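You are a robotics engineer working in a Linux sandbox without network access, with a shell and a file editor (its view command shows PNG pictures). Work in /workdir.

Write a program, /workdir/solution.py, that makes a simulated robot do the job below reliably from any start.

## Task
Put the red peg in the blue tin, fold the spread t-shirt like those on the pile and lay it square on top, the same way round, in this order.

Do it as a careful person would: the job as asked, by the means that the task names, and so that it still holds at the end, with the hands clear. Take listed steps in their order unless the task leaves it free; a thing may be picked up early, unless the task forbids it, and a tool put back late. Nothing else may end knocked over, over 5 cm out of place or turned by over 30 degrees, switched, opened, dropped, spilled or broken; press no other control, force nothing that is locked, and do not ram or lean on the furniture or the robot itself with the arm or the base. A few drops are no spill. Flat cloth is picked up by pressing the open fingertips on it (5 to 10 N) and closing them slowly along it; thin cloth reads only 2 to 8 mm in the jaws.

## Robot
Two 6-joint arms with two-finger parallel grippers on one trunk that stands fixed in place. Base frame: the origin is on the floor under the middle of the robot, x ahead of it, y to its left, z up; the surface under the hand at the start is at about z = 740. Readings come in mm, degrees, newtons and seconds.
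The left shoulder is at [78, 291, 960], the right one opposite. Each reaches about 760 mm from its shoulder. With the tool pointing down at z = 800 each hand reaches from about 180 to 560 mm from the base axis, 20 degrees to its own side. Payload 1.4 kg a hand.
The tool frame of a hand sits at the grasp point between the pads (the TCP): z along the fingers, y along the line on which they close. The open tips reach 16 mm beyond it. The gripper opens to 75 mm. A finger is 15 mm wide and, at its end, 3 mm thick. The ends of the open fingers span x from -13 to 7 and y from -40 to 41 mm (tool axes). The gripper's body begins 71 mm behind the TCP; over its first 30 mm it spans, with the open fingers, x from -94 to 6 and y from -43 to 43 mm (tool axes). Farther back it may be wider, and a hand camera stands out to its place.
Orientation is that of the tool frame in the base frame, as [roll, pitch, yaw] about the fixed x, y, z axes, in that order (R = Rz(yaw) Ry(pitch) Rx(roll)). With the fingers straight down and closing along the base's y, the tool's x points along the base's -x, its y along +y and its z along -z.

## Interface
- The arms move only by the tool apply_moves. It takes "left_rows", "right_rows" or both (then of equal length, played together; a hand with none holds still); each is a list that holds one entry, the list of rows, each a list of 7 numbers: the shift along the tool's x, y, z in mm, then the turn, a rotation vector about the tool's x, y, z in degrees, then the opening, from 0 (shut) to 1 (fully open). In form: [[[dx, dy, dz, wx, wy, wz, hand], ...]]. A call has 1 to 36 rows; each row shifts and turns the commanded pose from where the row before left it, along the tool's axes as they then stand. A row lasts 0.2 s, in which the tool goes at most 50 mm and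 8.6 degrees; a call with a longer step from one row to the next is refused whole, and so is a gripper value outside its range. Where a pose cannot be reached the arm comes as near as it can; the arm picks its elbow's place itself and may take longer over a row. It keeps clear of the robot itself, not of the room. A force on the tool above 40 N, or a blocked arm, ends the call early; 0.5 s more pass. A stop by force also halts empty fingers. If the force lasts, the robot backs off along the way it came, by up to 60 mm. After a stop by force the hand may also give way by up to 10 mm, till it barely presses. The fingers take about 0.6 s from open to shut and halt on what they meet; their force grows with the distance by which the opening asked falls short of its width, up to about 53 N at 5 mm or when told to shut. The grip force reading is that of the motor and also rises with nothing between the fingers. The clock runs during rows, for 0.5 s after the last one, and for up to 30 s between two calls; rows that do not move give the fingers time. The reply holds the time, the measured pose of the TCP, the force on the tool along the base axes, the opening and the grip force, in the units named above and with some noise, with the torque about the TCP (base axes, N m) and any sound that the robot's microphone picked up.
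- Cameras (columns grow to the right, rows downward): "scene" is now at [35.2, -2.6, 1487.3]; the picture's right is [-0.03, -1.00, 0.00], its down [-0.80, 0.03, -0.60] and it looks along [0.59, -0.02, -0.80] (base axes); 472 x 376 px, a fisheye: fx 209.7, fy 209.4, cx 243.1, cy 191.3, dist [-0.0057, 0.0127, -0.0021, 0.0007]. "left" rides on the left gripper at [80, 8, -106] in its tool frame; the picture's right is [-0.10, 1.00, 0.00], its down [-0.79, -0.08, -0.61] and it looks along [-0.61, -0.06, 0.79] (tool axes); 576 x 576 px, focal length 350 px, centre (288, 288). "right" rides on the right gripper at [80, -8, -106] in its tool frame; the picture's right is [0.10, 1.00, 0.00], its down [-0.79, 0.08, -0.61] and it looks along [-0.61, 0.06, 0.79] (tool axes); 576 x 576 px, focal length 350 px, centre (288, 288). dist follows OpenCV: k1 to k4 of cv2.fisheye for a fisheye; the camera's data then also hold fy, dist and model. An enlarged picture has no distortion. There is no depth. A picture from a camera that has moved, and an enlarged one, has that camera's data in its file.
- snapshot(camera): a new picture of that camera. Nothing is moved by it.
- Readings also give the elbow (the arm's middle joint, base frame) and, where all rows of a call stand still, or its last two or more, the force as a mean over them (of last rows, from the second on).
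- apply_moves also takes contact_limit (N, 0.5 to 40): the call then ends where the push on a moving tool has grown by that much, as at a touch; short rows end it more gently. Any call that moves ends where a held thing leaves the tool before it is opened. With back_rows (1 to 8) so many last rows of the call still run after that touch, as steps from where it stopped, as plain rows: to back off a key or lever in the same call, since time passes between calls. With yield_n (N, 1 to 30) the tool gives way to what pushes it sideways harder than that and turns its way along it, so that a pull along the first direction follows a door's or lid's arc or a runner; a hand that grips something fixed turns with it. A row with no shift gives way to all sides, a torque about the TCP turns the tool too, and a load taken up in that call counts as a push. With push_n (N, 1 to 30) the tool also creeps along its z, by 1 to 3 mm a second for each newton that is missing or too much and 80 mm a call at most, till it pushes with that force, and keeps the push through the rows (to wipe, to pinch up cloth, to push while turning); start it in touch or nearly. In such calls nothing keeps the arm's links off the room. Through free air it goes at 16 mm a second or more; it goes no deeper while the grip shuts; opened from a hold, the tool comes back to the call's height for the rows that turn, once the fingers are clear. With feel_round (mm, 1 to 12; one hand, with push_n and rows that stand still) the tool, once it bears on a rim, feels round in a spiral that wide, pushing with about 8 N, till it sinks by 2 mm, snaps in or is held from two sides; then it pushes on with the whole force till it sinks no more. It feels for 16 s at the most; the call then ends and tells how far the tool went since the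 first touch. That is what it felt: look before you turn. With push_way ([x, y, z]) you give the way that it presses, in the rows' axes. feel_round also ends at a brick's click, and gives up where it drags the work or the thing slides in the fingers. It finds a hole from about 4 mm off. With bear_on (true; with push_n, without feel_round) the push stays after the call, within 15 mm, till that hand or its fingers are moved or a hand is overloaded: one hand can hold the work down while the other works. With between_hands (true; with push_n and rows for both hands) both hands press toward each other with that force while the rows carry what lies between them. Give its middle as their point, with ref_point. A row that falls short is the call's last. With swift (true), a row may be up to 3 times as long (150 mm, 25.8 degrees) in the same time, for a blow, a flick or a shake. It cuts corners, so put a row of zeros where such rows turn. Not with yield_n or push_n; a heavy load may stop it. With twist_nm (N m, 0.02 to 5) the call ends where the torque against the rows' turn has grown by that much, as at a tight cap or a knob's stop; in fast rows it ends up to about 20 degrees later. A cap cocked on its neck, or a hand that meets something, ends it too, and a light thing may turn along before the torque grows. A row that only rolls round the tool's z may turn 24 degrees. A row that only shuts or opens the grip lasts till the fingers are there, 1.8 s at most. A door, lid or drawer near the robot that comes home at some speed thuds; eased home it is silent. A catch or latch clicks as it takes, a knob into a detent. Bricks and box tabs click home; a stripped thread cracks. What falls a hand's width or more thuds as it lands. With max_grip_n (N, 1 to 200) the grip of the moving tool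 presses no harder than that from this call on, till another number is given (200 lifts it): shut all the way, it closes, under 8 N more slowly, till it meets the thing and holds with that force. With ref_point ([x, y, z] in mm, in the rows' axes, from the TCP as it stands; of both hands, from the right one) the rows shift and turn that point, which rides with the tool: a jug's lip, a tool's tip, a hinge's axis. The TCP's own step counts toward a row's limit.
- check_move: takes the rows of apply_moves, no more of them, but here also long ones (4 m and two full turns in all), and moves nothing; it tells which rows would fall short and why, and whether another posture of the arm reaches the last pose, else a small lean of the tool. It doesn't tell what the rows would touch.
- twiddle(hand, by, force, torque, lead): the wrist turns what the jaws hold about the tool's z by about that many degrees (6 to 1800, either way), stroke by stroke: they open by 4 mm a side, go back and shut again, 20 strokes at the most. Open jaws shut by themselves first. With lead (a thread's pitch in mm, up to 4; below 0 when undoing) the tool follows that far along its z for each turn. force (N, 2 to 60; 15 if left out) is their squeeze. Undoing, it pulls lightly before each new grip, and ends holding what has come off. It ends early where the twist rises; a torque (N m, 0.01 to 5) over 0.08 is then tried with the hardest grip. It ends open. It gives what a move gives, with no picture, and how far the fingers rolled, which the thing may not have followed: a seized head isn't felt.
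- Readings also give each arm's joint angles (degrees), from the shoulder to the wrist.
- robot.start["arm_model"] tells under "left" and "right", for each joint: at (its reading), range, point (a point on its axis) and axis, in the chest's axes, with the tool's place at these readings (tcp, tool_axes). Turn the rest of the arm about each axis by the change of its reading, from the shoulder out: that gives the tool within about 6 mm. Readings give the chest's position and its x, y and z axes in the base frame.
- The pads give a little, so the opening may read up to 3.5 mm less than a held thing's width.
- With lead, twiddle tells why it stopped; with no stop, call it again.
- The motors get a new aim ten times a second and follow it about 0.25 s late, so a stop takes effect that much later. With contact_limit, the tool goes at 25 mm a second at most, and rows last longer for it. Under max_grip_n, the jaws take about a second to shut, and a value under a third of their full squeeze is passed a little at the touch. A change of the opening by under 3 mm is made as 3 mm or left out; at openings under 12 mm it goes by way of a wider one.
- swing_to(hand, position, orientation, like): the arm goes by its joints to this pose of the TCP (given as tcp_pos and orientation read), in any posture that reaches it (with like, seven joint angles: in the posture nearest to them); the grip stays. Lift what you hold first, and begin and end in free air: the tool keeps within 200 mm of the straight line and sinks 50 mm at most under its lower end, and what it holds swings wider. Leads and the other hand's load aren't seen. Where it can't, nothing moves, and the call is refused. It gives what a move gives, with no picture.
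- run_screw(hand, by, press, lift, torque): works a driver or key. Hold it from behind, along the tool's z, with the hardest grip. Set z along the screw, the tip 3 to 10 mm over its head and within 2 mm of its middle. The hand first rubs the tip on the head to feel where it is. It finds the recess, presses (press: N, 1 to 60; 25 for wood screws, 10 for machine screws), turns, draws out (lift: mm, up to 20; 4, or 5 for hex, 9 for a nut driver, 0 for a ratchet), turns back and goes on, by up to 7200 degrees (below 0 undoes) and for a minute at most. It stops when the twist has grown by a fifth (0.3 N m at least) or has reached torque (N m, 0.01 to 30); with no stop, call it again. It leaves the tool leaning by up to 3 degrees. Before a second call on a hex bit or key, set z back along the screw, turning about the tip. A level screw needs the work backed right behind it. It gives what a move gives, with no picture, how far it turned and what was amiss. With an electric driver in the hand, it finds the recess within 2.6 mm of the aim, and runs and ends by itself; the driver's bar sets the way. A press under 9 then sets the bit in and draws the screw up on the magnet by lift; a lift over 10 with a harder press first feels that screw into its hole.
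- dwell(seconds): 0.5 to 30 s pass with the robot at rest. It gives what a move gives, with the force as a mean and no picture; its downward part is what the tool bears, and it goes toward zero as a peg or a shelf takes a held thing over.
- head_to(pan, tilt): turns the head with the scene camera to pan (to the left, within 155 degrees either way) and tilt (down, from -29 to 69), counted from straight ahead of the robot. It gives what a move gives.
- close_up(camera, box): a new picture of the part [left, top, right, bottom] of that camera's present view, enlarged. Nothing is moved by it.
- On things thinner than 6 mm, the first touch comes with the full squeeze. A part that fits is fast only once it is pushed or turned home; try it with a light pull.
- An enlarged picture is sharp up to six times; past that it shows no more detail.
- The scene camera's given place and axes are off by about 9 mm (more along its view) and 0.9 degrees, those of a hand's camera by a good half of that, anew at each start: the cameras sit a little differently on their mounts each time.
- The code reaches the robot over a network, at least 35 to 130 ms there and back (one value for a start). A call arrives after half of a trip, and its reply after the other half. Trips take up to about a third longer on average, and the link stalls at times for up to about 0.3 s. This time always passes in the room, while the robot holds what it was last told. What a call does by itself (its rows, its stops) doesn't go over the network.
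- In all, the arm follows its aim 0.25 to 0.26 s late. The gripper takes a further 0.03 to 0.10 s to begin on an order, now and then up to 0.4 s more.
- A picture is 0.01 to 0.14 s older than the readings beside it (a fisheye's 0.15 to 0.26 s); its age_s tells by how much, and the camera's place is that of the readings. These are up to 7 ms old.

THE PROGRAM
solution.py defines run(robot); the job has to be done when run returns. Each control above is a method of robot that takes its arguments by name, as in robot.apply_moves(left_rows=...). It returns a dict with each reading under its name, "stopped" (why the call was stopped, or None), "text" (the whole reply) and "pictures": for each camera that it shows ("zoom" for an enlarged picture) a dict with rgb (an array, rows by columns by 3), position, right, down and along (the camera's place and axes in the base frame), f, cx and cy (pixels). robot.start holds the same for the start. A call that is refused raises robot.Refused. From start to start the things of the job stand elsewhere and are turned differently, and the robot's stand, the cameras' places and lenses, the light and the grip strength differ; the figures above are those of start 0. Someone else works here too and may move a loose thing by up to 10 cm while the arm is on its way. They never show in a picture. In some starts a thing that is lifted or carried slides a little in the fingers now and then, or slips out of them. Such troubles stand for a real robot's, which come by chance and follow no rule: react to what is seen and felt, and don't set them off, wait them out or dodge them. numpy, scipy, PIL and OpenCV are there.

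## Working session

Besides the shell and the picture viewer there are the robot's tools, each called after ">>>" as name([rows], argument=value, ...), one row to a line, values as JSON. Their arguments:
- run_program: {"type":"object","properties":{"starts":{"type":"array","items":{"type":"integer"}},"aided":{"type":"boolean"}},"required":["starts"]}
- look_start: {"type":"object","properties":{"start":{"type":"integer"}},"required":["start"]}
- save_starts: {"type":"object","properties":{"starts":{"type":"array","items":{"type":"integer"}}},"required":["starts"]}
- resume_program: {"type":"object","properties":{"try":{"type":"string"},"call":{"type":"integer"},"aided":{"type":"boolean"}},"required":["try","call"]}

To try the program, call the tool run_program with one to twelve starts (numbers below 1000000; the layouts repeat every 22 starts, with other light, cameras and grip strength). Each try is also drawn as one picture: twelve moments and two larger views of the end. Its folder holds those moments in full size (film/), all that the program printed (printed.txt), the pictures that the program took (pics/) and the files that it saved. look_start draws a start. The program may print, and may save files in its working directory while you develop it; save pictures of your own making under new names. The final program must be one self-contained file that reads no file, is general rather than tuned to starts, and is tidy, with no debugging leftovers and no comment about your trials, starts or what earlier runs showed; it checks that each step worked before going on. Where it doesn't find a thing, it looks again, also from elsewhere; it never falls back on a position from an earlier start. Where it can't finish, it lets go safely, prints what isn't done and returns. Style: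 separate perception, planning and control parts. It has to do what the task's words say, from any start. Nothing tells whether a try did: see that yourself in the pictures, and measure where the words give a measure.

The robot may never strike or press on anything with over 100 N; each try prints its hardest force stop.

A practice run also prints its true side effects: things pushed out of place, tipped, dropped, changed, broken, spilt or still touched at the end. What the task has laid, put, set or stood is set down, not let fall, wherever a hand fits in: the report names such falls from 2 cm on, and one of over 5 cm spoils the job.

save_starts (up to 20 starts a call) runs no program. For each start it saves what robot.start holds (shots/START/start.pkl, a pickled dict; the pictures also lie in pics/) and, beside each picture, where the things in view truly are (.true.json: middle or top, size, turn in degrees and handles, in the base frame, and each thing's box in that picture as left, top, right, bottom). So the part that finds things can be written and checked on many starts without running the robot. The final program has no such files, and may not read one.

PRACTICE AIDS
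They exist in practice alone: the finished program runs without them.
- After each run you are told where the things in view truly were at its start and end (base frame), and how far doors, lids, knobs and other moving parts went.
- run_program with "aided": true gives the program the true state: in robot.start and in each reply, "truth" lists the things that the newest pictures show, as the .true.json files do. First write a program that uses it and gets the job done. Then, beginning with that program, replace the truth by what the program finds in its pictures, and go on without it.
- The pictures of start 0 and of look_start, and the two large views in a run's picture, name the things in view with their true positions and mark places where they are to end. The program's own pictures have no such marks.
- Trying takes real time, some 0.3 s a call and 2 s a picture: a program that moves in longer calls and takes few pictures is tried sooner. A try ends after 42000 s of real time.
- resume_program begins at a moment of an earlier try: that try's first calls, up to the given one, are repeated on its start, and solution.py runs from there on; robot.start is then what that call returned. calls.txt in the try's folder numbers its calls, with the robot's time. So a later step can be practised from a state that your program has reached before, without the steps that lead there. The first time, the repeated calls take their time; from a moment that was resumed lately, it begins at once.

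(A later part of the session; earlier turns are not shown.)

```bash
cd /workdir; cat dev/src/30_planning.py
```

```text
# ======================================================================
# Planning
# ======================================================================

PITCHES, ROLLS = np.arange(-35.0, 56, 5), np.arange(-75.0, 76, 5)
# Balls round the parts of a hand behind its fingers: place from the fingertips, and radius.
HAND_BALLS = np.array([[77, 0, -122, 25], [-15, 25, -102, 25], [-15, -25, -102, 25],
                       [-75, 25, -102, 25], [-75, -25, -102, 25], [-47, 0, -170, 45.0]])
# The same for its lowest parts: the camera's underside and the open fingers.
LOW_BALLS = np.array([[77, 0, -122, 12], [-3, 36, -45, 16], [-3, -36, -45, 16],
                      [-3, 45, -80, 20], [-3, -45, -80, 20.0]])
LINK_RADII = np.array([42.0, 38, 44, 38, 38, 50, 60, 46, 42, 42])   # from the wrist to the shoulder
PLATFORM_X, PLATFORM_Z = 162.0, 895.0       # its front and its top
LEVEL = 0.5         # a give in roll that keeps both fingertips on the cloth

Room = namedtuple("Room", "table near_edge tin pile")   # the table and the pile as outlines
# The opening before the pinch, both hands' paths, and the rows at which they pause.
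Fold = namedtuple("Fold", "opening paths stops")


def excess(value):
    return np.maximum(value, 0) ** 2


def hand_balls(pose, parts=HAND_BALLS):
    return pose.tip[..., None, :] + parts[:, :3] @ inverse(pose.axes)


def platform_gap(pose):
    """How far a hand stays from the platform that carries the arms."""
    balls = hand_balls(pose)
    return np.min(np.maximum(balls[..., 0] - PLATFORM_X, balls[..., 2] - PLATFORM_Z) - HAND_BALLS[:, 3], -1)


def tin_gap(pose, tin):
    """How far a hand with open fingers stays from the tin."""
    balls = hand_balls(pose, LOW_BALLS)
    beside, over = norm(balls[..., :2] - tin.centre) - tin.radius, balls[..., 2] - TABLE_Z - tin.height
    return np.min(np.maximum(beside, over) - LOW_BALLS[:, 3], -1)


def arm_balls(arm, joints):
    """The middles of balls round a hand and its arm."""
    pose, pivots, hinges = arm.chain(joints)
    shoulder, elbow, knuckle, wrist = (pivots[..., i, None, :] for i in (1, 2, 3, 4))
    shares = np.arange(4)[:, None] / 4
    return np.concatenate([hand_balls(pose), wrist, wrist + 35 * hinges[..., 4, None, :],
                           knuckle + shares * (elbow - knuckle), elbow + shares * (shoulder - elbow)], -2)


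def arms_gap(first, second):
    """How far the balls round two arms stay from each other."""
    radii, gap = np.r_[HAND_BALLS[:, 3], LINK_RADII], np.inf
    first, second = np.float32(first), np.float32(second)
    for i, radius in enumerate(radii):
        offset = first - second[..., i, None, :]
        gap = np.minimum(gap, np.min(np.sqrt(np.einsum("...i,...i", offset, offset)) - radii, -1) - radius)
    return gap


def lean_costs(arm, tips, yaws, pitch=(10, 25), roll=(0, 40), floor=TABLE_Z, other=None, tin=None):
    """How awkward each lean of the hand is at each place.

    Pitch and roll each hold the wished angle and the give round it; other holds the
    balls round the other arm at each place, where that comes close.
    """
    def column(value):
        return np.broadcast_to(value, len(tips))[:, None, None]

    leans = hand_axes(0, PITCHES[:, None], ROLLS)
    pose = Pose(tips[:, None, None], turn(column(yaws)[..., None] * UP) @ leans)
    joints, margin = arm.solve(pose)
    lowest = np.min(hand_balls(Pose(np.zeros(3), leans))[..., 2] - HAND_BALLS[:, 3], -1)
    close = 0 if other is None else excess((35 - arms_gap(arm_balls(arm, joints), other[:, None, None])) / 6)
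    if tin is not None:
        close = close + excess((12 - tin_gap(pose, tin)) / 7)
    return (((PITCHES[:, None] - column(pitch[0])) / column(pitch[1])) ** 2 + close
            + ((ROLLS - column(roll[0])) / column(roll[1])) ** 2
            + excess((9 - margin) / 2) + excess((22 - platform_gap(pose)) / 4)
            + excess((column(floor) + 25 - column(tips[:, 2]) - lowest) / 4))


def strain(arm, tips, yaws, **wishes):
    """How awkward each of these places is at its best lean."""
    return lean_costs(arm, tips, yaws, **wishes).min((1, 2))


def paired_strain(arms, ways):
    """The same for both hands at once, the right arm keeping clear of the left."""
    left = ways["left"]
    costs = lean_costs(arms["left"], **left).reshape(len(left["tips"]), -1)
    i, j = np.divmod(costs.argmin(1), len(ROLLS))
    joints = arms["left"].solve(Pose(left["tips"], hand_axes(left["yaws"], PITCHES[i], ROLLS[j])))[0]
    return costs.min(1) + strain(arms["right"], other=arm_balls(arms["left"], joints), **ways["right"])


def hand_path(arm, tips, yaws, stiffness=(0.03, 0.004), **wishes):
    """Poses along the places that stay in reach and change their lean gently."""
    costs = lean_costs(arm, tips, yaws, **wishes)
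    pitch_step = stiffness[0] * (PITCHES[:, None] - PITCHES) ** 2
    roll_step = stiffness[1] * (ROLLS[:, None] - ROLLS) ** 2
    for i in range(len(costs) - 2, -1, -1):
        ahead = np.min(costs[i + 1][None] + pitch_step[..., None], 1)
        costs[i] += np.min(ahead[:, None] + roll_step, 2)
    leans, step = [], 0
    for cost in costs:
        i, j = np.unravel_index(np.argmin(cost + step), cost.shape)
        leans.append((PITCHES[i], ROLLS[j]))
        step = pitch_step[i][:, None] + roll_step[j]
    leans = np.array(leans)
    smooth = np.r_[leans[:1], gaussian_filter1d(leans, 1.0, axis=0, mode="nearest")[1:-1], leans[1:][-1:]]
    margins = [arm.solve(Pose(tips, hand_axes(yaws, *option.T)))[1] for option in (smooth, leans)]
    leans = np.where((margins[0] < np.minimum(margins[1], 4))[:, None], leans, smooth)
    return Pose(tips, hand_axes(yaws, *leans.T))


def paired_paths(arms, ways):
    """Paths of both hands that keep the arms apart; a way holds the arguments of hand_path."""
    paths, other = {}, None
    for hand in ("left", "right", "left"):
        paths[hand] = hand_path(arms[hand], other=other, **ways[hand])
        other = arm_balls(arms[hand], arms[hand].solve(paths[hand])[0])
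    return paths


def part(path, index):
    return Pose(path.tip[index], path.axes[index])


def hand_pose(arm, tip, yaw, **wishes):
    return part(hand_path(arm, np.array([tip], float), np.array([yaw], float), **wishes), 0)


def raised(pose, by):
    return pose._replace(tip=pose.tip + by * UP)


def above(arm, pose, by):
    """The pose raised, and leaned outward as far as the arm needs there."""
    leans = turn(np.arange(0, 60, 4.0)[:, None] * toward(arm.bearing(pose.tip) - 90))
    options = Pose(np.stack([pose.tip + by * UP] * len(leans)), leans @ pose.axes)
    return part(options, np.argmax(np.minimum(arm.solve(options)[1], 3)))


def lookout(arm, point, distance):
    """A pose from which the hand's camera looks down on a point steeply and clear of the fingers."""
    pitch, nearer = (a.ravel() for a in np.meshgrid(np.arange(-20, 50, 5.0), np.arange(0, 100, 20.0)))
    axes = hand_axes(arm.bearing(point), pitch)
    sight = (distance - nearer)[:, None] * unit(np.array([-0.3, 0, 1]))
    options = Pose(point - apply(axes, HAND_BALLS[0, :3] + sight), axes)
    cost = (pitch / 20 + nearer / 50 + excess((6 - arm.solve(options)[1]) / 2)
            + excess((25 - platform_gap(options)) / 5))
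    return part(options, np.argmin(cost))


def park_pose(arm):
    """Beside the arm's base, where it hides little of the table."""
    base = arm.pivots[0]
    heading, yaw = (10.0, 0.0) if base[1] > 0 else (-68.0, -30.0)
    return Pose(at_height(base + 215 * toward(heading), 955), hand_axes(yaw))


def survey_poses(arm, shirt, spread, shot, count=12):
    """Varied poses from which a hand's camera sees the shirt's edge run two ways."""
    random = np.random.default_rng(0)
    side, tries = np.sign(arm.pivots[0, 1]), 1500
    tips = spread.point(random.uniform(-30, shirt.length, tries),
                             side * random.uniform(-0.6, 1.0, tries) * shirt.half_span,
                             random.choice([825.0, 825.0, 880.0, 950.0], tries))
    bearing = arm.bearing(tips)
    lean = turn(random.uniform(0, 35, (tries, 1)) * toward(bearing - 90))
    poses = Pose(tips, lean @ hand_axes(bearing + random.uniform(-105, 105, tries)))
    joints, margin = arm.solve(poses)
    edge, normals = spread.point(*shirt.outline.points[::2].T), shirt.outline.normals[::2]
    own = (edge - (tips + poses.axes @ shot.origin)[:, None]) @ poses.axes @ shot.axes
    x, y = own[..., 0] / own[..., 2], own[..., 1] / own[..., 2]
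    seen = (own[..., 2] > 0) & (own[..., 2] < 380) & (abs(x) < 0.75) & (y > -0.75) & (y < 0.1)
    variety = np.linalg.eigvalsh(np.einsum("pe,ei,ej->pij", 1.0 * seen, normals, normals))[:, 0]
    good = np.flatnonzero((margin > 8) & (variety > 9) & (tips[:, 0] > 240) & (platform_gap(poses) > 45))
    if not len(good):
        raise Trouble("a hand's camera cannot be brought over the shirt's edge")
    joints = joints[good] / [12, 10, 18, 12, 12, 40]
    chosen = [0]
    while len(chosen) < min(count, len(good)):
        chosen.append(np.argmax(norm(joints[:, None] - joints[chosen]).min(1)))
    return [part(poses, good[i]) for i in sorted(chosen, key=lambda i: joints[i, 5])]


def placements(xs, ys, headings):
    """A stack of frames with all these origins and headings."""
    x, y, heading = (a.ravel() for a in np.meshgrid(xs, ys, headings))
    return Frame(np.c_[x, y], heading)


def some(frames, index):
    return Frame(frames.origin[index], frames.heading[index])


def spread_out(frames, local):
    """Local points (u, v) in each frame of a stack."""
    return Frame(frames.origin[:, None], frames.heading[:, None]).point(*np.asarray(local).T)


def eased(rows):
    """Shares from just over 0 to 1 that start and end slowly."""
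    shares = np.arange(1, rows + 1) / rows
    return 0.4 * shares + 0.6 * np.sin(np.pi / 2 * shares) ** 2


def within_roll(arm, tips, yaws, most=100.0):
    """The yaws, or the nearest ones to which the wrist turns."""
    bearing = arm.bearing(tips)
    return bearing + np.clip(yaws - bearing, -most, most)


def between(first, second, shares, pivot):
    """Frames on the way from one to the other, on which the point pivot up u goes straight."""
    start, end = first.moved(pivot).origin, second.moved(pivot).origin
    shares = np.asarray(shares, float)
    return Frame(start + shares[..., None] * (end - start),
                 first.heading + shares * (second.heading - first.heading)).moved(-pivot)


def plan_peg(arm, peg, tin):
    """Poses for taking the peg and for setting it down, with the same lean so it stays level."""
    yaw = arm.bearing(peg.frame.origin) + (peg.frame.heading - arm.bearing(peg.frame.origin) + 90) % 180 - 90
    tips = np.array([at_height(peg.frame.origin, TABLE_Z + 4), at_height(tin.centre, TABLE_Z + 9)])
    tips = np.r_[tips[:1], tips + 90 * UP, tips[1:]]
    yaws = np.repeat([yaw, arm.bearing(tin.centre)], 2)
    path = hand_path(arm, tips, yaws, stiffness=(1, 1), roll=(0, 3))
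    return part(path, 0), part(path, 3)


def lift_and_carry(start, end, top, pivot):
    """Frames and heights in which a pinched line rises till the cloth hangs, and goes to the end."""
    rising = np.r_[0, eased(int(top / 19))]
    way = norm(end.moved(pivot).origin - start.moved(pivot).origin)
    going = eased(int(max(abs(end.heading - start.heading) / 7, way / 25, 4)))
    return between(start, end, np.r_[0 * rising, going], pivot), top * np.r_[rising, 1 + 0 * going]


class HalfFold:
    """The hem goes under the chest.

    The hands pinch both sides of the shirt at half its length and lift it till the halves
    hang together. They lay it down collar first, so the chest comes to lie on top.
    """

    OPENING = 36.0      # of the fingers before the pinch
    INSET = 16.0        # of the pinches from the cloth's edge
    STRETCH = 10.0      # by which the hands aim farther apart than the cloth allows
    BEND = 20.0         # the length of cloth that the fold takes up
    RUN_UP = 12.0
    RELEASE = 14.0      # the fingertips' height when they let go
    DRIFT = np.array([-4.0, 6.0])       # (u, v) by which the cloth ends off the hands' aim
    SIDES = {"left": 1, "right": -1}

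    def __init__(self, arms, shirt, length, tin):
        self.arms, self.length, self.tin = arms, length, tin
        self.reach = shirt.half_width - self.INSET
        self.pinches = {hand: (shirt.length - length, side * self.reach)
                        for hand, side in self.SIDES.items()}
        # (u, height) of the fingertips over the place where the doubled shirt will lie
        self.laying = resample([[length + self.RUN_UP, length + 5, 0],
                                [22, self.RELEASE + 16, 0], [0, self.RELEASE, 0]], 22.0)[:, :2]

    def lay_strain(self, pieces):
        total = 0
        for hand, side in self.SIDES.items():
            for u, height in self.laying[[0, -1]]:
                tips = pieces.point(u, side * self.reach, TABLE_Z + height)
                yaws = within_roll(self.arms[hand], tips, pieces.heading - 90 * side)
                total += strain(self.arms[hand], tips, yaws, pitch=(15, 40), roll=(side * 20, 60))
        return total

    def plan(self, spread, piece):
        """From the pinches on the shirt in the frame spread, until it lies doubled in the frame piece."""
        line, piece = spread.moved(self.pinches["left"][0]), piece.moved(*-self.DRIFT)
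        carried, height = lift_and_carry(line, piece.moved(self.laying[0, 0]), self.laying[0, 1], 0)
        headings = np.r_[carried.heading, np.full(len(self.laying) + 1, piece.heading)]
        ways = {}
        for hand, side in self.SIDES.items():
            v = side * (self.reach + self.STRETCH / 2)
            tips = np.r_[carried.point(0, v, CLOTH_Z + height),
                         piece.point(self.laying[:, 0], v, TABLE_Z + self.laying[:, 1])]
            tips[:6] += np.linspace(1, 0, 6)[:, None] * (spread.point(*self.pinches[hand]) - tips[0])
            # One more row, left out below, keeps room for the hand to leave the cloth.
            tips = np.r_[tips, piece.point([-25], v, tips[-1, 2] + 50)]
            wish = side * np.r_[0 * height, np.linspace(10, 35, len(self.laying)), 35]
            ways[hand] = dict(tips=tips, yaws=within_roll(self.arms[hand], tips, headings - 90 * side),
                              pitch=(15, 30), roll=(wish, np.r_[LEVEL, np.full(len(tips) - 1, 40)]),
                              stiffness=(0.08, 0.004), tin=self.tin)
        paths = {hand: part(path, np.s_[:-1]) for hand, path in paired_paths(self.arms, ways).items()}
        return Fold(self.OPENING, paths, len(height) + np.array([0, 4]))


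class SideFold:
    """Both sides of the doubled shirt go under in one go, right on the pile.

    The hands pinch both ends of the left fold line and lift the shirt. They lay its right
    side down, turn back, and lay the chest over it and over the left side, which hangs ahead.
    """

    OPENING = 52.0      # wide enough to gather all layers
    INSET = {"left": 20.0, "right": 28.0}       # of the pinches from the cloth's ends
    OFFSET = {"left": 4.0, "right": 6.0}        # of the pinches, to the left of the fold line
    PLEAT = {"left": 13.0, "right": 29.0}       # how far inside the left fold the fingertips end
    PITCH = {"left": 25.0, "right": 5.0}
    BEYOND = {"left": -2.0, "right": 7.0}       # how far past the pile's right edge the hands turn back
    TRAILING = 49.0     # their height there, less the width of the chest that they still have to lay
    SKEW = 10.0         # by which they keep toward the collar till then, as the trailing cloth drifts back
    STRETCH = 8.0       # by which the hands aim farther apart than the cloth allows
    RELEASE = 18.0      # the fingertips' height when they let go
    SPRING = 2.0        # by which the cloth moves toward the collar as they do
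    LEAN, LAST_LEAN = 35.0, 50.0

    def __init__(self, arms, shirt, length, width, tin):
        self.arms, self.half, self.tin = arms, width / 2, tin
        self.hanging = shirt.half_span + 35
        far_end = min(length - shirt.shoulder_drop(self.half), shirt.length - length - HalfFold.BEND)
        self.pinches = {hand: (u, self.half + self.OFFSET[hand]) for hand, u in (
            ("left", self.INSET["left"]), ("right", far_end - self.INSET["right"]))}
        # A long loose end beyond the right pinch flares out, so that hand ends farther in.
        flare = {"left": 0, "right": 0.5 * max(length - self.pinches["right"][0] - 60, 0)}
        self.ends = {hand: self.half - self.PLEAT[hand] - flare[hand] for hand in HANDS}

    def laying(self, hand, wider=0.0):
        """(v, height) of the fingertips over the pile, for a right fold so much farther out.

        They come down till the whole right side touches, and draw it along, so that it trails
        flat. Where they leave it sets the right fold.
        """
        end, out = self.ends[hand], -self.half - self.BEYOND[hand] - 1.3 * wider
        height = self.half + end + self.TRAILING + 0.4 * wider
        bends = {0: (out + 217, self.hanging + end), 7: (out + 71, height + 6), 11: (out, height),
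                 13: (out + 16, height - 56), 23: (end - 18, self.RELEASE + 22), 24: (end, self.RELEASE)}
        return np.stack([np.interp(np.arange(25), list(bends), values) for values in zip(*bends.values())], 1)

    def pinch_strain(self, pieces):
        tin = self.tin._replace(radius=self.tin.radius + 17)    # the shirt never lands quite as planned
        return paired_strain(self.arms, {
            hand: dict(tips=pieces.point(*at), yaws=pieces.heading, tin=tin,
                       pitch=(self.PITCH[hand], 30), roll=(0, LEVEL))
            for hand, at in self.pinches.items()})

    def lay_strain(self, piles, top):
        def way(hand, row):
            v, height = self.laying(hand, wider=8)[row]       # with reach to spare
            return dict(tips=piles.point(self.pinches[hand][0], v, top + height), yaws=piles.heading,
                        floor=top - 20, pitch=(self.PITCH[hand], 35), roll=(-self.LEAN / 2, 70))

        return sum(paired_strain(self.arms, {hand: way(hand, row) for hand in HANDS}) for row in (0, 11, -1))

    def plan(self, piece, target, top, wider):
        """From the pinches on the shirt in the frame piece, until it lies in the frame target."""
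        near, far = (at[0] for at in self.pinches.values())
        target = target.moved(-self.SPRING)
        first = self.laying("right")[0]
        carried, height = lift_and_carry(piece.moved(0, self.half), target.moved(0, first[0]),
                                         top + first[1] - CLOTH_Z, (near + far) / 2)
        ways = {}
        for hand, u in (("left", near - self.STRETCH / 2), ("right", far + self.STRETCH / 2)):
            v, over = self.laying(hand, wider[hand]).T
            skew = np.interp(np.arange(len(v)), [13, len(v) - 3], [self.SKEW, 0])
            tips = np.r_[carried.point(u, 0, CLOTH_Z + height), target.point(u + skew, v, top + over)]
            tips[:6] += np.linspace(1, 0, 6)[:, None] * (piece.point(*self.pinches[hand]) - tips[0])
            last = len(height)
            tips[last - 4:last] += np.linspace(0.25, 1, 4)[:, None] * (tips[last] - tips[last - 1])
            wish = -self.LEAN * np.r_[0 * height, np.linspace(0.3, 1, len(v))]
            ways[hand] = dict(tips=tips, yaws=np.r_[carried.heading, np.full(len(v), target.heading)],
                              pitch=(self.PITCH[hand], 25), stiffness=(0.08, 0.004), tin=self.tin,
                              roll=(wish, np.r_[LEVEL, np.full(len(tips) - 1, 40)]),
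                              floor=np.where(np.arange(len(tips)) < last, TABLE_Z, top - 20))
        return Fold(self.OPENING, paired_paths(self.arms, ways), len(height) + np.array([0, 3, 6, 13, 22]))

    def leaning_over(self, pose, target):
        """The path on which the right hand tips its pleat of cloth over to the left."""
        goal = hand_pose(self.arms["right"], pose.tip, target.heading, floor=pose.tip[2] - 40,
                         pitch=(self.PITCH["right"], 25), roll=(-self.LAST_LEAN, 10))
        shares = np.linspace(0, 1, 9)[1:, None]
        return Pose(pose.tip + 0 * shares, turn(shares * turn_vector(goal.axes @ pose.axes.T)) @ pose.axes)


def plan_pats(arm, pile):
    """Poses in which the open fingertips press the folds of a shirt on this pile flat."""
    middle, side = pile.frame.moved(pile.length / 2), pile.width / 2 - 21
    tips = middle.point([-55, -55, 45, 45], side * np.array([-1, 1, 1, -1]), pile.top + 8)
    return [hand_pose(arm, tip, middle.heading + 90, pitch=(0, 15), roll=(0, LEVEL), floor=pile.top)
            for tip in tips]


def depth_in(slab, frames, points):
    """How deep sets of points reach into a slab that lies in each of these frames."""
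    offset = points[..., None, :, :2] - frames.moved(slab.length / 2).origin[:, None]
    u, v = (abs(dot(offset, toward(frames.heading + a)[:, None, :2])) for a in (0, 90))
    return np.max(np.minimum(slab.length / 2 - u, slab.width / 2 - v), -1)


def advanced(frames, along, across, angle):
    """Frames after an arc with this chord and this turn in radians."""
    half = np.degrees(angle) / 2
    return frames.moved(0 * half, 0 * half, half).moved(along, across, half)


def arc_between(start, end):
    angle = wrap(end.heading - start.heading)
    along, across = (dot(end.origin - start.origin, toward(start.heading + angle / 2 + a)[..., :2]) for a in (0, 90))
    return along, across, np.radians(angle)


class Shove:
    """Strokes of the shut fingertips against the pile's sides that slide it over the table.

    A stroke drives the pile across itself. It can slant only a little, but it steers by
    meeting the pile off its middle, so a few strokes reach any place, as a car is parked.
    Frames lie at the pile's middle.
    """

    SPIN_RADIUS = 84.0      # how far from the pile's middle its friction acts
    SLANT = 0.17            # more, and the fingers slip along the side
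    RUN_UP = 38.0
    HEIGHT = 9.0            # of the fingertips over the table
    LEAN = {1: 18.0, -1: 27.0}      # by the way of the stroke: 1 to the left, -1 to the right

    def __init__(self, arm, slab, near_edge):
        self.arm, self.end, self.half = arm, slab.length / 2, slab.width / 2
        self.farthest, self.nearest = self.end - 40, near_edge + self.end - 10
        self.contact = {1: self.half, -1: self.half - 4}    # how far out the fingers meet the pile

    def turn_of(self, place, along, across):
        return (place * across + np.sign(across) * self.half * along) / self.SPIN_RADIUS ** 2

    def nearest_stroke(self, along, across, angle):
        """The fingers' place along the side, and the arc that a stroke can give, for a wished arc."""
        across = np.copysign(np.maximum(abs(across), 0.1), across)
        along = np.clip(along, -self.SLANT * abs(across), self.SLANT * abs(across))
        place = (angle - self.turn_of(0, along, across)) * self.SPIN_RADIUS ** 2 / across
        return np.clip(place, -self.farthest, self.farthest), along, across

    def error(self, start, goal):
        """About how far the pile's corners are from their places."""
        along, across, angle = arc_between(start, goal)
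        return np.hypot(along, abs(across) + self.end * abs(angle))

    def first_stroke(self, start, goal, way, tolerance):
        """The first of the best three strokes or fewer; none goes past the goal along the way."""
        place, slant, across = (a.ravel() for a in np.meshgrid(
            np.linspace(-1, 1, 11) * self.farthest, [-self.SLANT, 0, self.SLANT],
            np.outer([-1, 1], [10, 20, 32, 45, 60, 80, 100, 125])))
        options = np.c_[np.zeros(3), [place, slant * abs(across), across]]
        options = options[:, abs(self.turn_of(*options)) < 0.55]
        arcs = options[1], options[2], self.turn_of(*options)

        def effort(place, along, across):
            return (across != 0) * (1 + (across / 150) ** 2 + (self.turn_of(place, along, across) / 0.5) ** 2)

        def trespass(frames):
            return (excess(way * (frames.origin[..., 1] - goal.origin[1]) / 8 - 1)
                    + excess((self.nearest - frames.origin[..., 0]) / 8))

        first = advanced(start, *arcs)
        second = advanced(Frame(first.origin[:, None], first.heading[:, None]), *arcs)
        along, across, angle = arc_between(second, goal)
        last = self.nearest_stroke(along, across, angle)
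        missed = np.hypot(along - last[1], self.end * (angle - self.turn_of(*last)))
        cost = ((effort(*options) + trespass(first))[:, None] + effort(*options) + trespass(second)
                + effort(*last) + (across / 75) ** 2 + 2 * (missed / tolerance) ** 2)
        i, j = np.unravel_index(np.argmin(cost), cost.shape)
        return options[:, i or j] if i or j else np.array([part[0, 0] for part in last])

    def path(self, start, place, along, across):
        """The hand's path for a stroke, run-up and retreat included, and where it leaves the pile."""
        side = int(np.sign(across))
        shares = np.r_[0, 0, 0, 0, eased(int(abs(across) / 11) + 2), 1]
        frames = advanced(start, *np.outer([along, across, self.turn_of(place, along, across)], shares))
        out = np.full(len(shares), self.contact[side])
        out[:4] = out[0] + np.array([1, 0.55, 0.2, 0]) * (self.half + self.RUN_UP - out[0])
        out[-1] += 25
        tips = frames.point(place, -side * out, TABLE_Z + self.HEIGHT)
        return hand_path(self.arm, tips, frames.heading, stiffness=(0.3, 0.3), pitch=(5, 25),
                         roll=(side * self.LEAN[side], 6), floor=TABLE_Z - 10), some(frames, -1)

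    def learn(self, across, expected, found):
        """Take it that the fingers met the pile about as much too late as it fell short."""
        side = int(np.sign(across))
        self.contact[side] -= 0.6 * np.clip(side * arc_between(found, expected)[1], -15, 15)


def plan_places(half_fold, side_fold, shirt, spread, pile, room):
    """Where the doubled shirt and the pile should lie for the side fold."""
    length, outline = half_fold.length, shirt.doubled(half_fold.length)
    rim = outline.points[::10]
    body = np.clip(rim, [0, -shirt.half_width], [length, shirt.half_width])
    piles = placements(room.near_edge + np.arange(120, 271, 20), np.arange(-350, -199, 25), np.arange(-45, 6, 10.0))
    along, across, angle = arc_between(pile.frame.moved(pile.length / 2), piles)
    piles = piles.moved(-pile.length / 2)
    corners = spread_out(piles, pile.frame.local(slab_corners(pile)))
    pile_cost = (excess((room.table.distance(corners).max(1) - 5) / 15) + (across / 400) ** 2
                 + (2.2 * along / np.maximum(abs(across), 100)) ** 2 + (angle / 1.0) ** 2)
    piles, pile_cost = some(piles, pile_cost < pile_cost.min() + 3), pile_cost[pile_cost < pile_cost.min() + 3]
    pieces = placements(room.near_edge + np.arange(135, 290, 25), np.arange(-100, 101, 25),
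                        np.arange(-100, -49, 10.0)).moved(-length / 2)
    rims, bodies = spread_out(pieces, rim), spread_out(pieces, body)
    tin = np.stack([dot(room.tin.centre - pieces.origin, toward(pieces.heading + a)[:, :2]) for a in (0, 90)], 1)
    piece_cost = (excess((room.tin.radius + 30 - outline.distance(tin)) / 10)
                  + excess((15 - room.pile.distance(rims).min(1)) / 25)
                  + excess((room.table.distance(bodies).max(1) + 10) / 10)
                  + ((pieces.heading - spread.heading) / 90) ** 2)
    keep = piece_cost < piece_cost.min() + 4
    pieces, rims, bodies = some(pieces, keep), rims[keep], bodies[keep]
    cost = ((piece_cost[keep] + half_fold.lay_strain(pieces) + side_fold.pinch_strain(pieces))[:, None]
            + pile_cost + side_fold.lay_strain(piles, pile.top)
            + excess((depth_in(pile, piles, rims) + 10) / 40) + excess((depth_in(pile, piles, bodies) + 20) / 10))
    i, j = np.unravel_index(np.argmin(cost), cost.shape)
    note("parts", piece_cost[keep][i], half_fold.lay_strain(some(pieces, [i])), side_fold.pinch_strain(some(pieces, [i])), pile_cost[j], side_fold.lay_strain(some(piles, [j]), pile.top), depth_in(pile, piles, rims)[i, j], depth_in(pile, piles, bodies)[i, j], room.near_edge, room.tin.centre)
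    note("places", some(pieces, i).moved(length / 2), some(piles, j).moved(pile.length / 2), cost.min(), cost.shape)
    return some(pieces, i), some(piles, j)
```

```bash
cd /workdir; cat dev/src/40_control.py
```

```text
# ======================================================================
# Control
# ======================================================================

class Rig:
    """Moves the hands along paths of true poses, making up for the joints' errors."""

    # How far a joint trails its command: so many degrees, and more for each N m of load.
    DRAG = np.array([0.2, 0.1, 0.1, 0.7, 0.35, 1.4])
    DRAG_PER_LOAD = np.array([0.0, 0.12, 0.12, 0.6, 0.0, 0.0])

    def __init__(self, robot):
        self.robot, self.reading = robot, robot.start
        self.arms = {hand: Arm(robot.start, hand) for hand in HANDS}
        self.aim = {hand: self.joints(hand) for hand in HANDS}      # true joint angles
        self.command = {hand: self.arms[hand].pose(self.aim[hand]) for hand in HANDS}
        self.sense = {hand: np.zeros(6) for hand in HANDS}          # of each joint's last motion
        self.opening = {hand: min(self.gap(hand), FULL_OPENING) for hand in HANDS}

    def call(self, name, **arguments):
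        try:
            reply = getattr(self.robot, name)(**arguments)
        except self.robot.Refused as refusal:
            raise Trouble(f"the robot refused {name}: {refusal}") from refusal
        if "left_tcp_pos" in reply:
            self.reading = reply
        return reply

    def joints(self, hand):
        return np.array(self.reading[hand + "_joint angles"], float)[Arm.USED]

    def true_joints(self, hand):
        return self.joints(hand) + self.arms[hand].error(self.joints(hand))

    def pose(self, hand):
        return self.arms[hand].pose(self.true_joints(hand))

    def aimed(self, hand):
        return self.arms[hand].pose(self.aim[hand])

    def held_up(self, hand):
        """How far the fingertips stand above their aim."""
        return self.pose(hand).tip[2] - self.aimed(hand).tip[2]

    def gap(self, hand):
        return self.reading[hand + "_finger_gap"]

    def anchor(self, hand, pose=None):
        """Send a free hand to an absolute pose, after which its command is known exactly."""
        arm = self.arms[hand]
        aim = self.aim[hand] if pose is None else arm.solve(pose)[0]
        joints = aim - arm.error(aim)
        command = arm.pose(joints)
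        self.call("swing_to", hand=hand, like=np.insert(joints, 2, 0).tolist(),
                  position=(command.tip - command.axes @ FINGERTIPS).tolist(),
                  orientation=Rotation.from_matrix(command.axes).as_euler("xyz", degrees=True).tolist())
        self.sense[hand] = np.clip((joints - self.joints(hand)) / self.drag(hand, aim), -1, 1)
        self.aim[hand], self.command[hand] = aim, command

    def drag(self, hand, joints):
        return self.DRAG + self.DRAG_PER_LOAD * abs(self.arms[hand].loads(joints))

    def commands(self, hand, aims):
        """The joint commands that bring an arm to these true angles, one after the other."""
        arm, sense, senses = self.arms[hand], self.sense[hand], []
        for step in np.diff(aims, axis=0, prepend=self.aim[hand][None]):
            sense = np.clip(sense + step / 0.25, -1, 1)
            senses.append(sense)
        joints = aims - arm.error(aims) + np.array(senses) * self.drag(hand, aims)
        return np.clip(joints, arm.limits[:, 0], arm.limits[:, 1]), sense

    def rows(self, aims, openings):
        """Rows for joint paths of equal length, split where a step would be too long."""
        paths, senses, pieces = {}, {}, 1
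        for hand, path in aims.items():
            joints, senses[hand] = self.commands(hand, path)
            joints = np.r_[[self.arms[hand].solve(self.command[hand])[0]], joints]
            pose = self.arms[hand].pose(joints)
            shift = norm(np.diff(pose.tip, axis=0))
            twist = norm(turn_vector(inverse(pose.axes[:-1]) @ pose.axes[1:]))
            pieces = np.maximum(pieces, np.ceil(np.maximum(shift / 45, twist / 8.2))).astype(int)
            paths[hand] = np.c_[joints, np.r_[self.opening[hand], openings[hand]]]
        marks = np.concatenate([i + np.arange(1, n + 1) / n for i, n in enumerate(pieces)])
        rows, ends = {}, {}
        for hand, path in paths.items():
            path = np.stack([np.interp(marks, np.arange(len(path)), c) for c in path.T], 1)
            pose, last = self.arms[hand].pose(path[:, :6]), self.command[hand]
            axes = np.r_[[last.axes], pose.axes]
            centres = np.r_[[last.tip], pose.tip] - axes @ FINGERTIPS
            back = inverse(axes[:-1])
            rows[hand] = np.c_[apply(back, np.diff(centres, axis=0)), turn_vector(back @ axes[1:]),
                               np.clip(path[:, 6] / FULL_OPENING, 0, 1)]
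            ends[hand] = Pose(pose.tip[-1], pose.axes[-1]), senses[hand]
        return rows, ends

    def play(self, aims, opening=None, **options):
        """Run the arms through true joint angles, a row each; opening in mm, one or one a row."""
        count = len(next(iter(aims.values())))
        openings = {hand: np.broadcast_to(self.opening[hand] if opening is None else opening, count)
                    for hand in aims}
        rows, ends = self.rows(aims, openings)
        for first in range(0, len(next(iter(rows.values()))), 36):
            reply = self.call("apply_moves", **options, **{
                hand + "_rows": [part[first:first + 36].tolist()] for hand, part in rows.items()})
            short = [line for line in reply["text"].splitlines() if "out of reach" in line]
            if reply["stopped"] or short:
                for hand in aims:
                    self.aim[hand] = self.true_joints(hand)
                    self.command[hand] = self.arms[hand].pose(self.joints(hand))
                reason = reply["stopped"] or short[0]
                raise (Slip if "left the tool" in reason else Trouble)("a move ended early: " + reason)
        for hand in aims:
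            self.command[hand], self.sense[hand] = ends[hand]
            self.aim[hand], self.opening[hand] = aims[hand][-1], openings[hand][-1]

    def solve(self, paths):
        aims = {}
        for hand, path in paths.items():
            aims[hand], margin = self.arms[hand].reach(path)
            if np.min(margin) < -5:
                raise Trouble(f"the {hand} hand cannot reach where it should go")
        return aims

    def follow(self, paths, opening=None, **options):
        self.play(self.solve(paths), opening, **options)

    def shift(self, offsets, rows, opening=None, **options):
        """Move hands straight by these offsets in so many rows."""
        shares = np.arange(1, rows + 1)[:, None] / rows
        poses = {hand: self.aimed(hand) for hand in offsets}
        self.follow({hand: Pose(pose.tip + shares * offsets[hand], np.stack([pose.axes] * rows))
                     for hand, pose in poses.items()}, opening, **options)

    def travel(self, goals, opening=None, rows=2, **options):
        """Move hands to poses in so many rows or more, never lower than the start or the goal."""
        ends = self.solve(goals)
        rows = max(rows, *(int(np.ceil(abs(end - self.aim[hand]).max() / 6)) for hand, end in ends.items()))
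        shares = np.arange(1, rows + 1)[:, None] / rows
        aims = {}
        for hand, end in ends.items():
            path = self.arms[hand].pose(self.aim[hand] + shares * (end - self.aim[hand]))
            floor = min(self.aimed(hand).tip[2], goals[hand].tip[2])
            aims[hand] = self.arms[hand].solve(path._replace(
                tip=at_height(path.tip, np.maximum(path.tip[:, 2], floor))))[0]
        self.play(aims, opening, **options)

    def settle(self, hands, tolerance=2.0):
        """Nudge free hands until their fingertips are over the places aimed at."""
        goals = {hand: self.aim[hand] for hand in hands}
        nudges = {hand: np.zeros(6) for hand in hands}
        for _ in range(3):
            off = [hand for hand in hands
                   if norm((self.pose(hand).tip - self.arms[hand].pose(goals[hand]).tip)[:2]) > tolerance]
            if not off:
                break
            for hand in off:
                nudges[hand] += 0.8 * (goals[hand] - self.true_joints(hand))
            self.play({hand: (goals[hand] + nudges[hand])[None] for hand in off})


class Hands:
    """The moves by which the hands come to their work, hold cloth and leave it."""

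    HOVER = 25.0            # the fingertips' height over a place before they go down on it
    PRESS_DEPTH = 11.0      # aiming so far under the cloth presses on it with 5 to 10 N
    CLOTH_GAP = 1.0         # the jaws read at least this with cloth between them

    def __init__(self, rig):
        self.rig, self.arms = rig, rig.arms

    def park(self, *hands):
        self.rig.travel({hand: park_pose(self.arms[hand]) for hand in hands or HANDS})

    def withdraw(self, hands=HANDS):
        """Lift hands clear and park them afresh, wherever a move has left them."""
        rig = self.rig
        for hand in hands:
            with suppress(Trouble):
                if rig.aimed(hand).tip[2] < PLATFORM_Z:
                    rig.travel({hand: above(self.arms[hand], rig.aimed(hand), 85)}, rows=3)
        for hand in hands:
            with suppress(Trouble):
                self.park(hand)
            rig.anchor(hand, park_pose(self.arms[hand]))

    def lower(self, hand, pose, height):
        """Come down on a pose from so high; tells how far something holds the hand up."""
        self.rig.travel({hand: raised(pose, height)})
        self.rig.settle([hand])
        self.rig.shift({hand: -height * UP}, 4)
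        return self.rig.held_up(hand)

    def hover(self, paths, opening):
        """Bring the open fingertips just over the starts of these paths, one hand after the other."""
        starts = {hand: part(path, 0) for hand, path in paths.items()}
        for hand in sorted(starts, reverse=True):
            self.rig.travel({hand: above(self.arms[hand], starts[hand], 65)}, opening, max_grip_n=200)
        self.rig.travel({hand: above(self.arms[hand], pose, self.HOVER) for hand, pose in starts.items()})
        self.rig.settle(list(paths))

    def press(self, paths, depth):
        self.rig.travel({hand: raised(part(path, 0), -depth) for hand, path in paths.items()}, rows=3)
        note("pressed", {hand: (self.rig.pose(hand).tip - self.rig.aimed(hand).tip, self.rig.reading[hand + "_contact_force"][2]) for hand in paths})

    def gather(self, paths, opening, depth):
        """Close the pressing fingertips slowly, and lift the cloth as far as the paths' third rows."""
        closing = np.r_[np.arange(opening - 9, 0, -9), np.zeros(4)]
        moves = {hand: part(path, np.r_[np.zeros(len(closing), int), 1, 2]) for hand, path in paths.items()}
        for move in moves.values():
            move.tip[:-2, 2] -= depth + np.linspace(0.3, 2.1, len(closing))
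        self.rig.follow(moves, np.r_[closing, 0, 0])
        note("pinched", {hand: (self.rig.pose(hand).tip - self.rig.aimed(hand).tip, self.rig.gap(hand)) for hand in paths})

    def pinch(self, fold, wanted_gaps):
        """Pinch the cloth. A hand that gets too little smooths its pleat out and presses harder."""
        paths = fold.paths
        for attempt in range(3):
            depth = self.PRESS_DEPTH + 3 * attempt
            if attempt:
                self.press(paths, depth)
                self.rig.shift({hand: 0 * UP for hand in paths}, 6, np.linspace(0, fold.opening, 7)[1:])
                self.press(paths, -self.HOVER)
            self.press(paths, depth)
            try:
                self.gather(paths, fold.opening, depth)
            except Slip:        # a pleat may lose touch with the pads as it buckles up
                note("SLIP in gather", [self.rig.gap(hand) for hand in HANDS])
                self.gather(paths, 0, depth)
            paths = {hand: path for hand, path in paths.items() if self.rig.gap(hand) < wanted_gaps[hand]}
            if not paths:
                return

    def check_grip(self):
        for hand in HANDS:
            if self.rig.gap(hand) < self.CLOTH_GAP:
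                raise Trouble(f"the {hand} hand does not hold the cloth")

    @contextmanager
    def holding(self, fold, wanted_gaps):
        """Pinch the cloth for a fold; if anything goes wrong while it is held, lay it back."""
        try:
            self.pinch(fold, wanted_gaps)
            yield
        except MISHAPS:
            with suppress(Trouble):
                self.go_back(fold, 0)
            self.let_go(HANDS)
            raise

    def carry(self, fold, start=3):
        """Follow a fold's paths from this row on; at each stop make up for how far the hands stray."""
        trims = {hand: np.zeros((2, 3)) for hand in HANDS}
        for first, last in zip((start, *fold.stops), (*fold.stops, None)):
            self.check_grip()
            moves = {hand: part(path, np.s_[first:last]) for hand, path in fold.paths.items()}
            ramp = np.minimum(np.arange(1, len(moves["left"].tip) + 1) / 2, 1)[:, None]
            self.rig.follow({hand: move._replace(tip=move.tip + trims[hand][0] + ramp * trims[hand][1])
                             for hand, move in moves.items()})
            line = unit(moves["right"].tip[-1] - moves["left"].tip[-1])
            for hand, move in moves.items():
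                stray = np.clip(move.tip[-1] - self.rig.pose(hand).tip, -12, 12)
                trims[hand] = np.array([trims[hand].sum(0), 0.8 * (stray - line * dot(stray, line))])
            note("carried", {hand: (self.rig.pose(hand).tip - move.tip[-1], self.rig.gap(hand)) for hand, move in moves.items()})

    def go_back(self, fold, row):
        """Go back along a fold's paths as far as this row."""
        now = np.argmin(sum(norm(path.tip - self.rig.aimed(hand).tip) for hand, path in fold.paths.items()))
        self.rig.follow({hand: part(path, np.r_[now:row:-1, row]) for hand, path in fold.paths.items()})

    def let_go(self, hands, away=0 * UP):
        """Open the fingers a little, draw them out of the cloth, ending so far aside, and park."""
        self.rig.shift({hand: 1.2 * UP for hand in hands}, 3, 20)
        moves, shares = {}, np.array([[0.3], [0.65], [1.0]])
        for hand in hands:
            pose = self.rig.aimed(hand)
            tips = pose.tip + shares * (away - 30 * pose.axes[:, 2]) + shares ** 2 * 25 * UP
            moves[hand] = Pose(tips, np.stack([pose.axes] * len(tips)))
        try:
            self.rig.follow(moves)
            self.park(*hands)
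        except Trouble:
            note("TROUBLE in let_go")
            self.withdraw(hands)

    def pat(self, hand, poses):
        """Press lightly on one place after the other, straight down, and park."""
        for pose in poses:
            over = {hand: above(self.arms[hand], pose, 65)}
            self.rig.travel(over, FULL_OPENING)
            self.rig.travel({hand: pose}, rows=4)
            note("press", self.rig.reading["right_contact_force"][2], self.rig.held_up(hand))
            self.rig.travel(over, rows=3)
        self.park(hand)

    def stroke(self, hand, path):
        """Come down beside the pile with shut fingers, feel for the table, push along the path and park."""
        rig, arm, start = self.rig, self.arms[hand], part(path, 0)
        rig.travel({hand: above(arm, start, 85)}, 0)
        rig.travel({hand: start._replace(tip=at_height(start.tip, TABLE_Z - 1))}, rows=5)
        felt = rig.pose(hand).tip[2] - TABLE_Z
        note("beside", felt)
        if felt > 15:
            raise Trouble("the fingers met something beside the pile")
        path = raised(path, felt)
        rig.follow({hand: path})
        rig.travel({hand: above(arm, part(path, -1), 85)}, rows=3)
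        self.park(hand)


class Eyes:
    """Takes pictures and places their cameras where the calibration found them."""

    def __init__(self, rig):
        self.rig = rig
        self.scene_error = np.zeros(6)
        self.shifts = {hand: np.zeros(3) for hand in HANDS}
        self.mounts = {hand: np.eye(3) for hand in HANDS}
        self.fisheye = None

    def aim_head(self, pan, tilt):
        self.rig.call("head_to", pan=pan, tilt=tilt)
        self.fisheye = self.rig.call("snapshot", camera="scene")["pictures"]["scene"]

    def scene(self, points, margin=8):
        """An enlarged view of the part of the scene that holds these points."""
        pixels = fisheye_pixels(self.fisheye, points)
        middle, half = (pixels.max(0) + pixels.min(0)) / 2, np.ptp(pixels, axis=0).max() / 2 + margin
        size = np.array(self.fisheye["rgb"].shape[1::-1])
        box = np.r_[np.clip(middle - max(half, 30), 0, size), np.clip(middle + max(half, 30), 0, size)]
        view = View(self.rig.call("close_up", camera="scene", box=box.astype(int).tolist())["pictures"]["zoom"])
        return self.corrected(view)

    def corrected(self, view):
        view.origin = view.origin + self.scene_error[:3]
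        view.axes = turn(self.scene_error[3:]) @ view.axes
        return view

    def shot(self, hand):
        """A hand's picture with its camera as given."""
        view = View(self.rig.call("snapshot", camera=hand)["pictures"][hand])
        joints = self.rig.joints(hand)
        read = self.rig.arms[hand].pose(joints)
        return Shot(joints, (view.origin - read.tip) @ read.axes, read.axes.T @ view.axes, view)

    def hand(self, hand):
        shot, pose = self.shot(hand), self.rig.pose(hand)
        axes = pose.axes @ self.mounts[hand]
        shot.view.origin = pose.tip + axes @ (shot.origin + self.shifts[hand])
        shot.view.axes = axes @ shot.axes
        return shot.view
```

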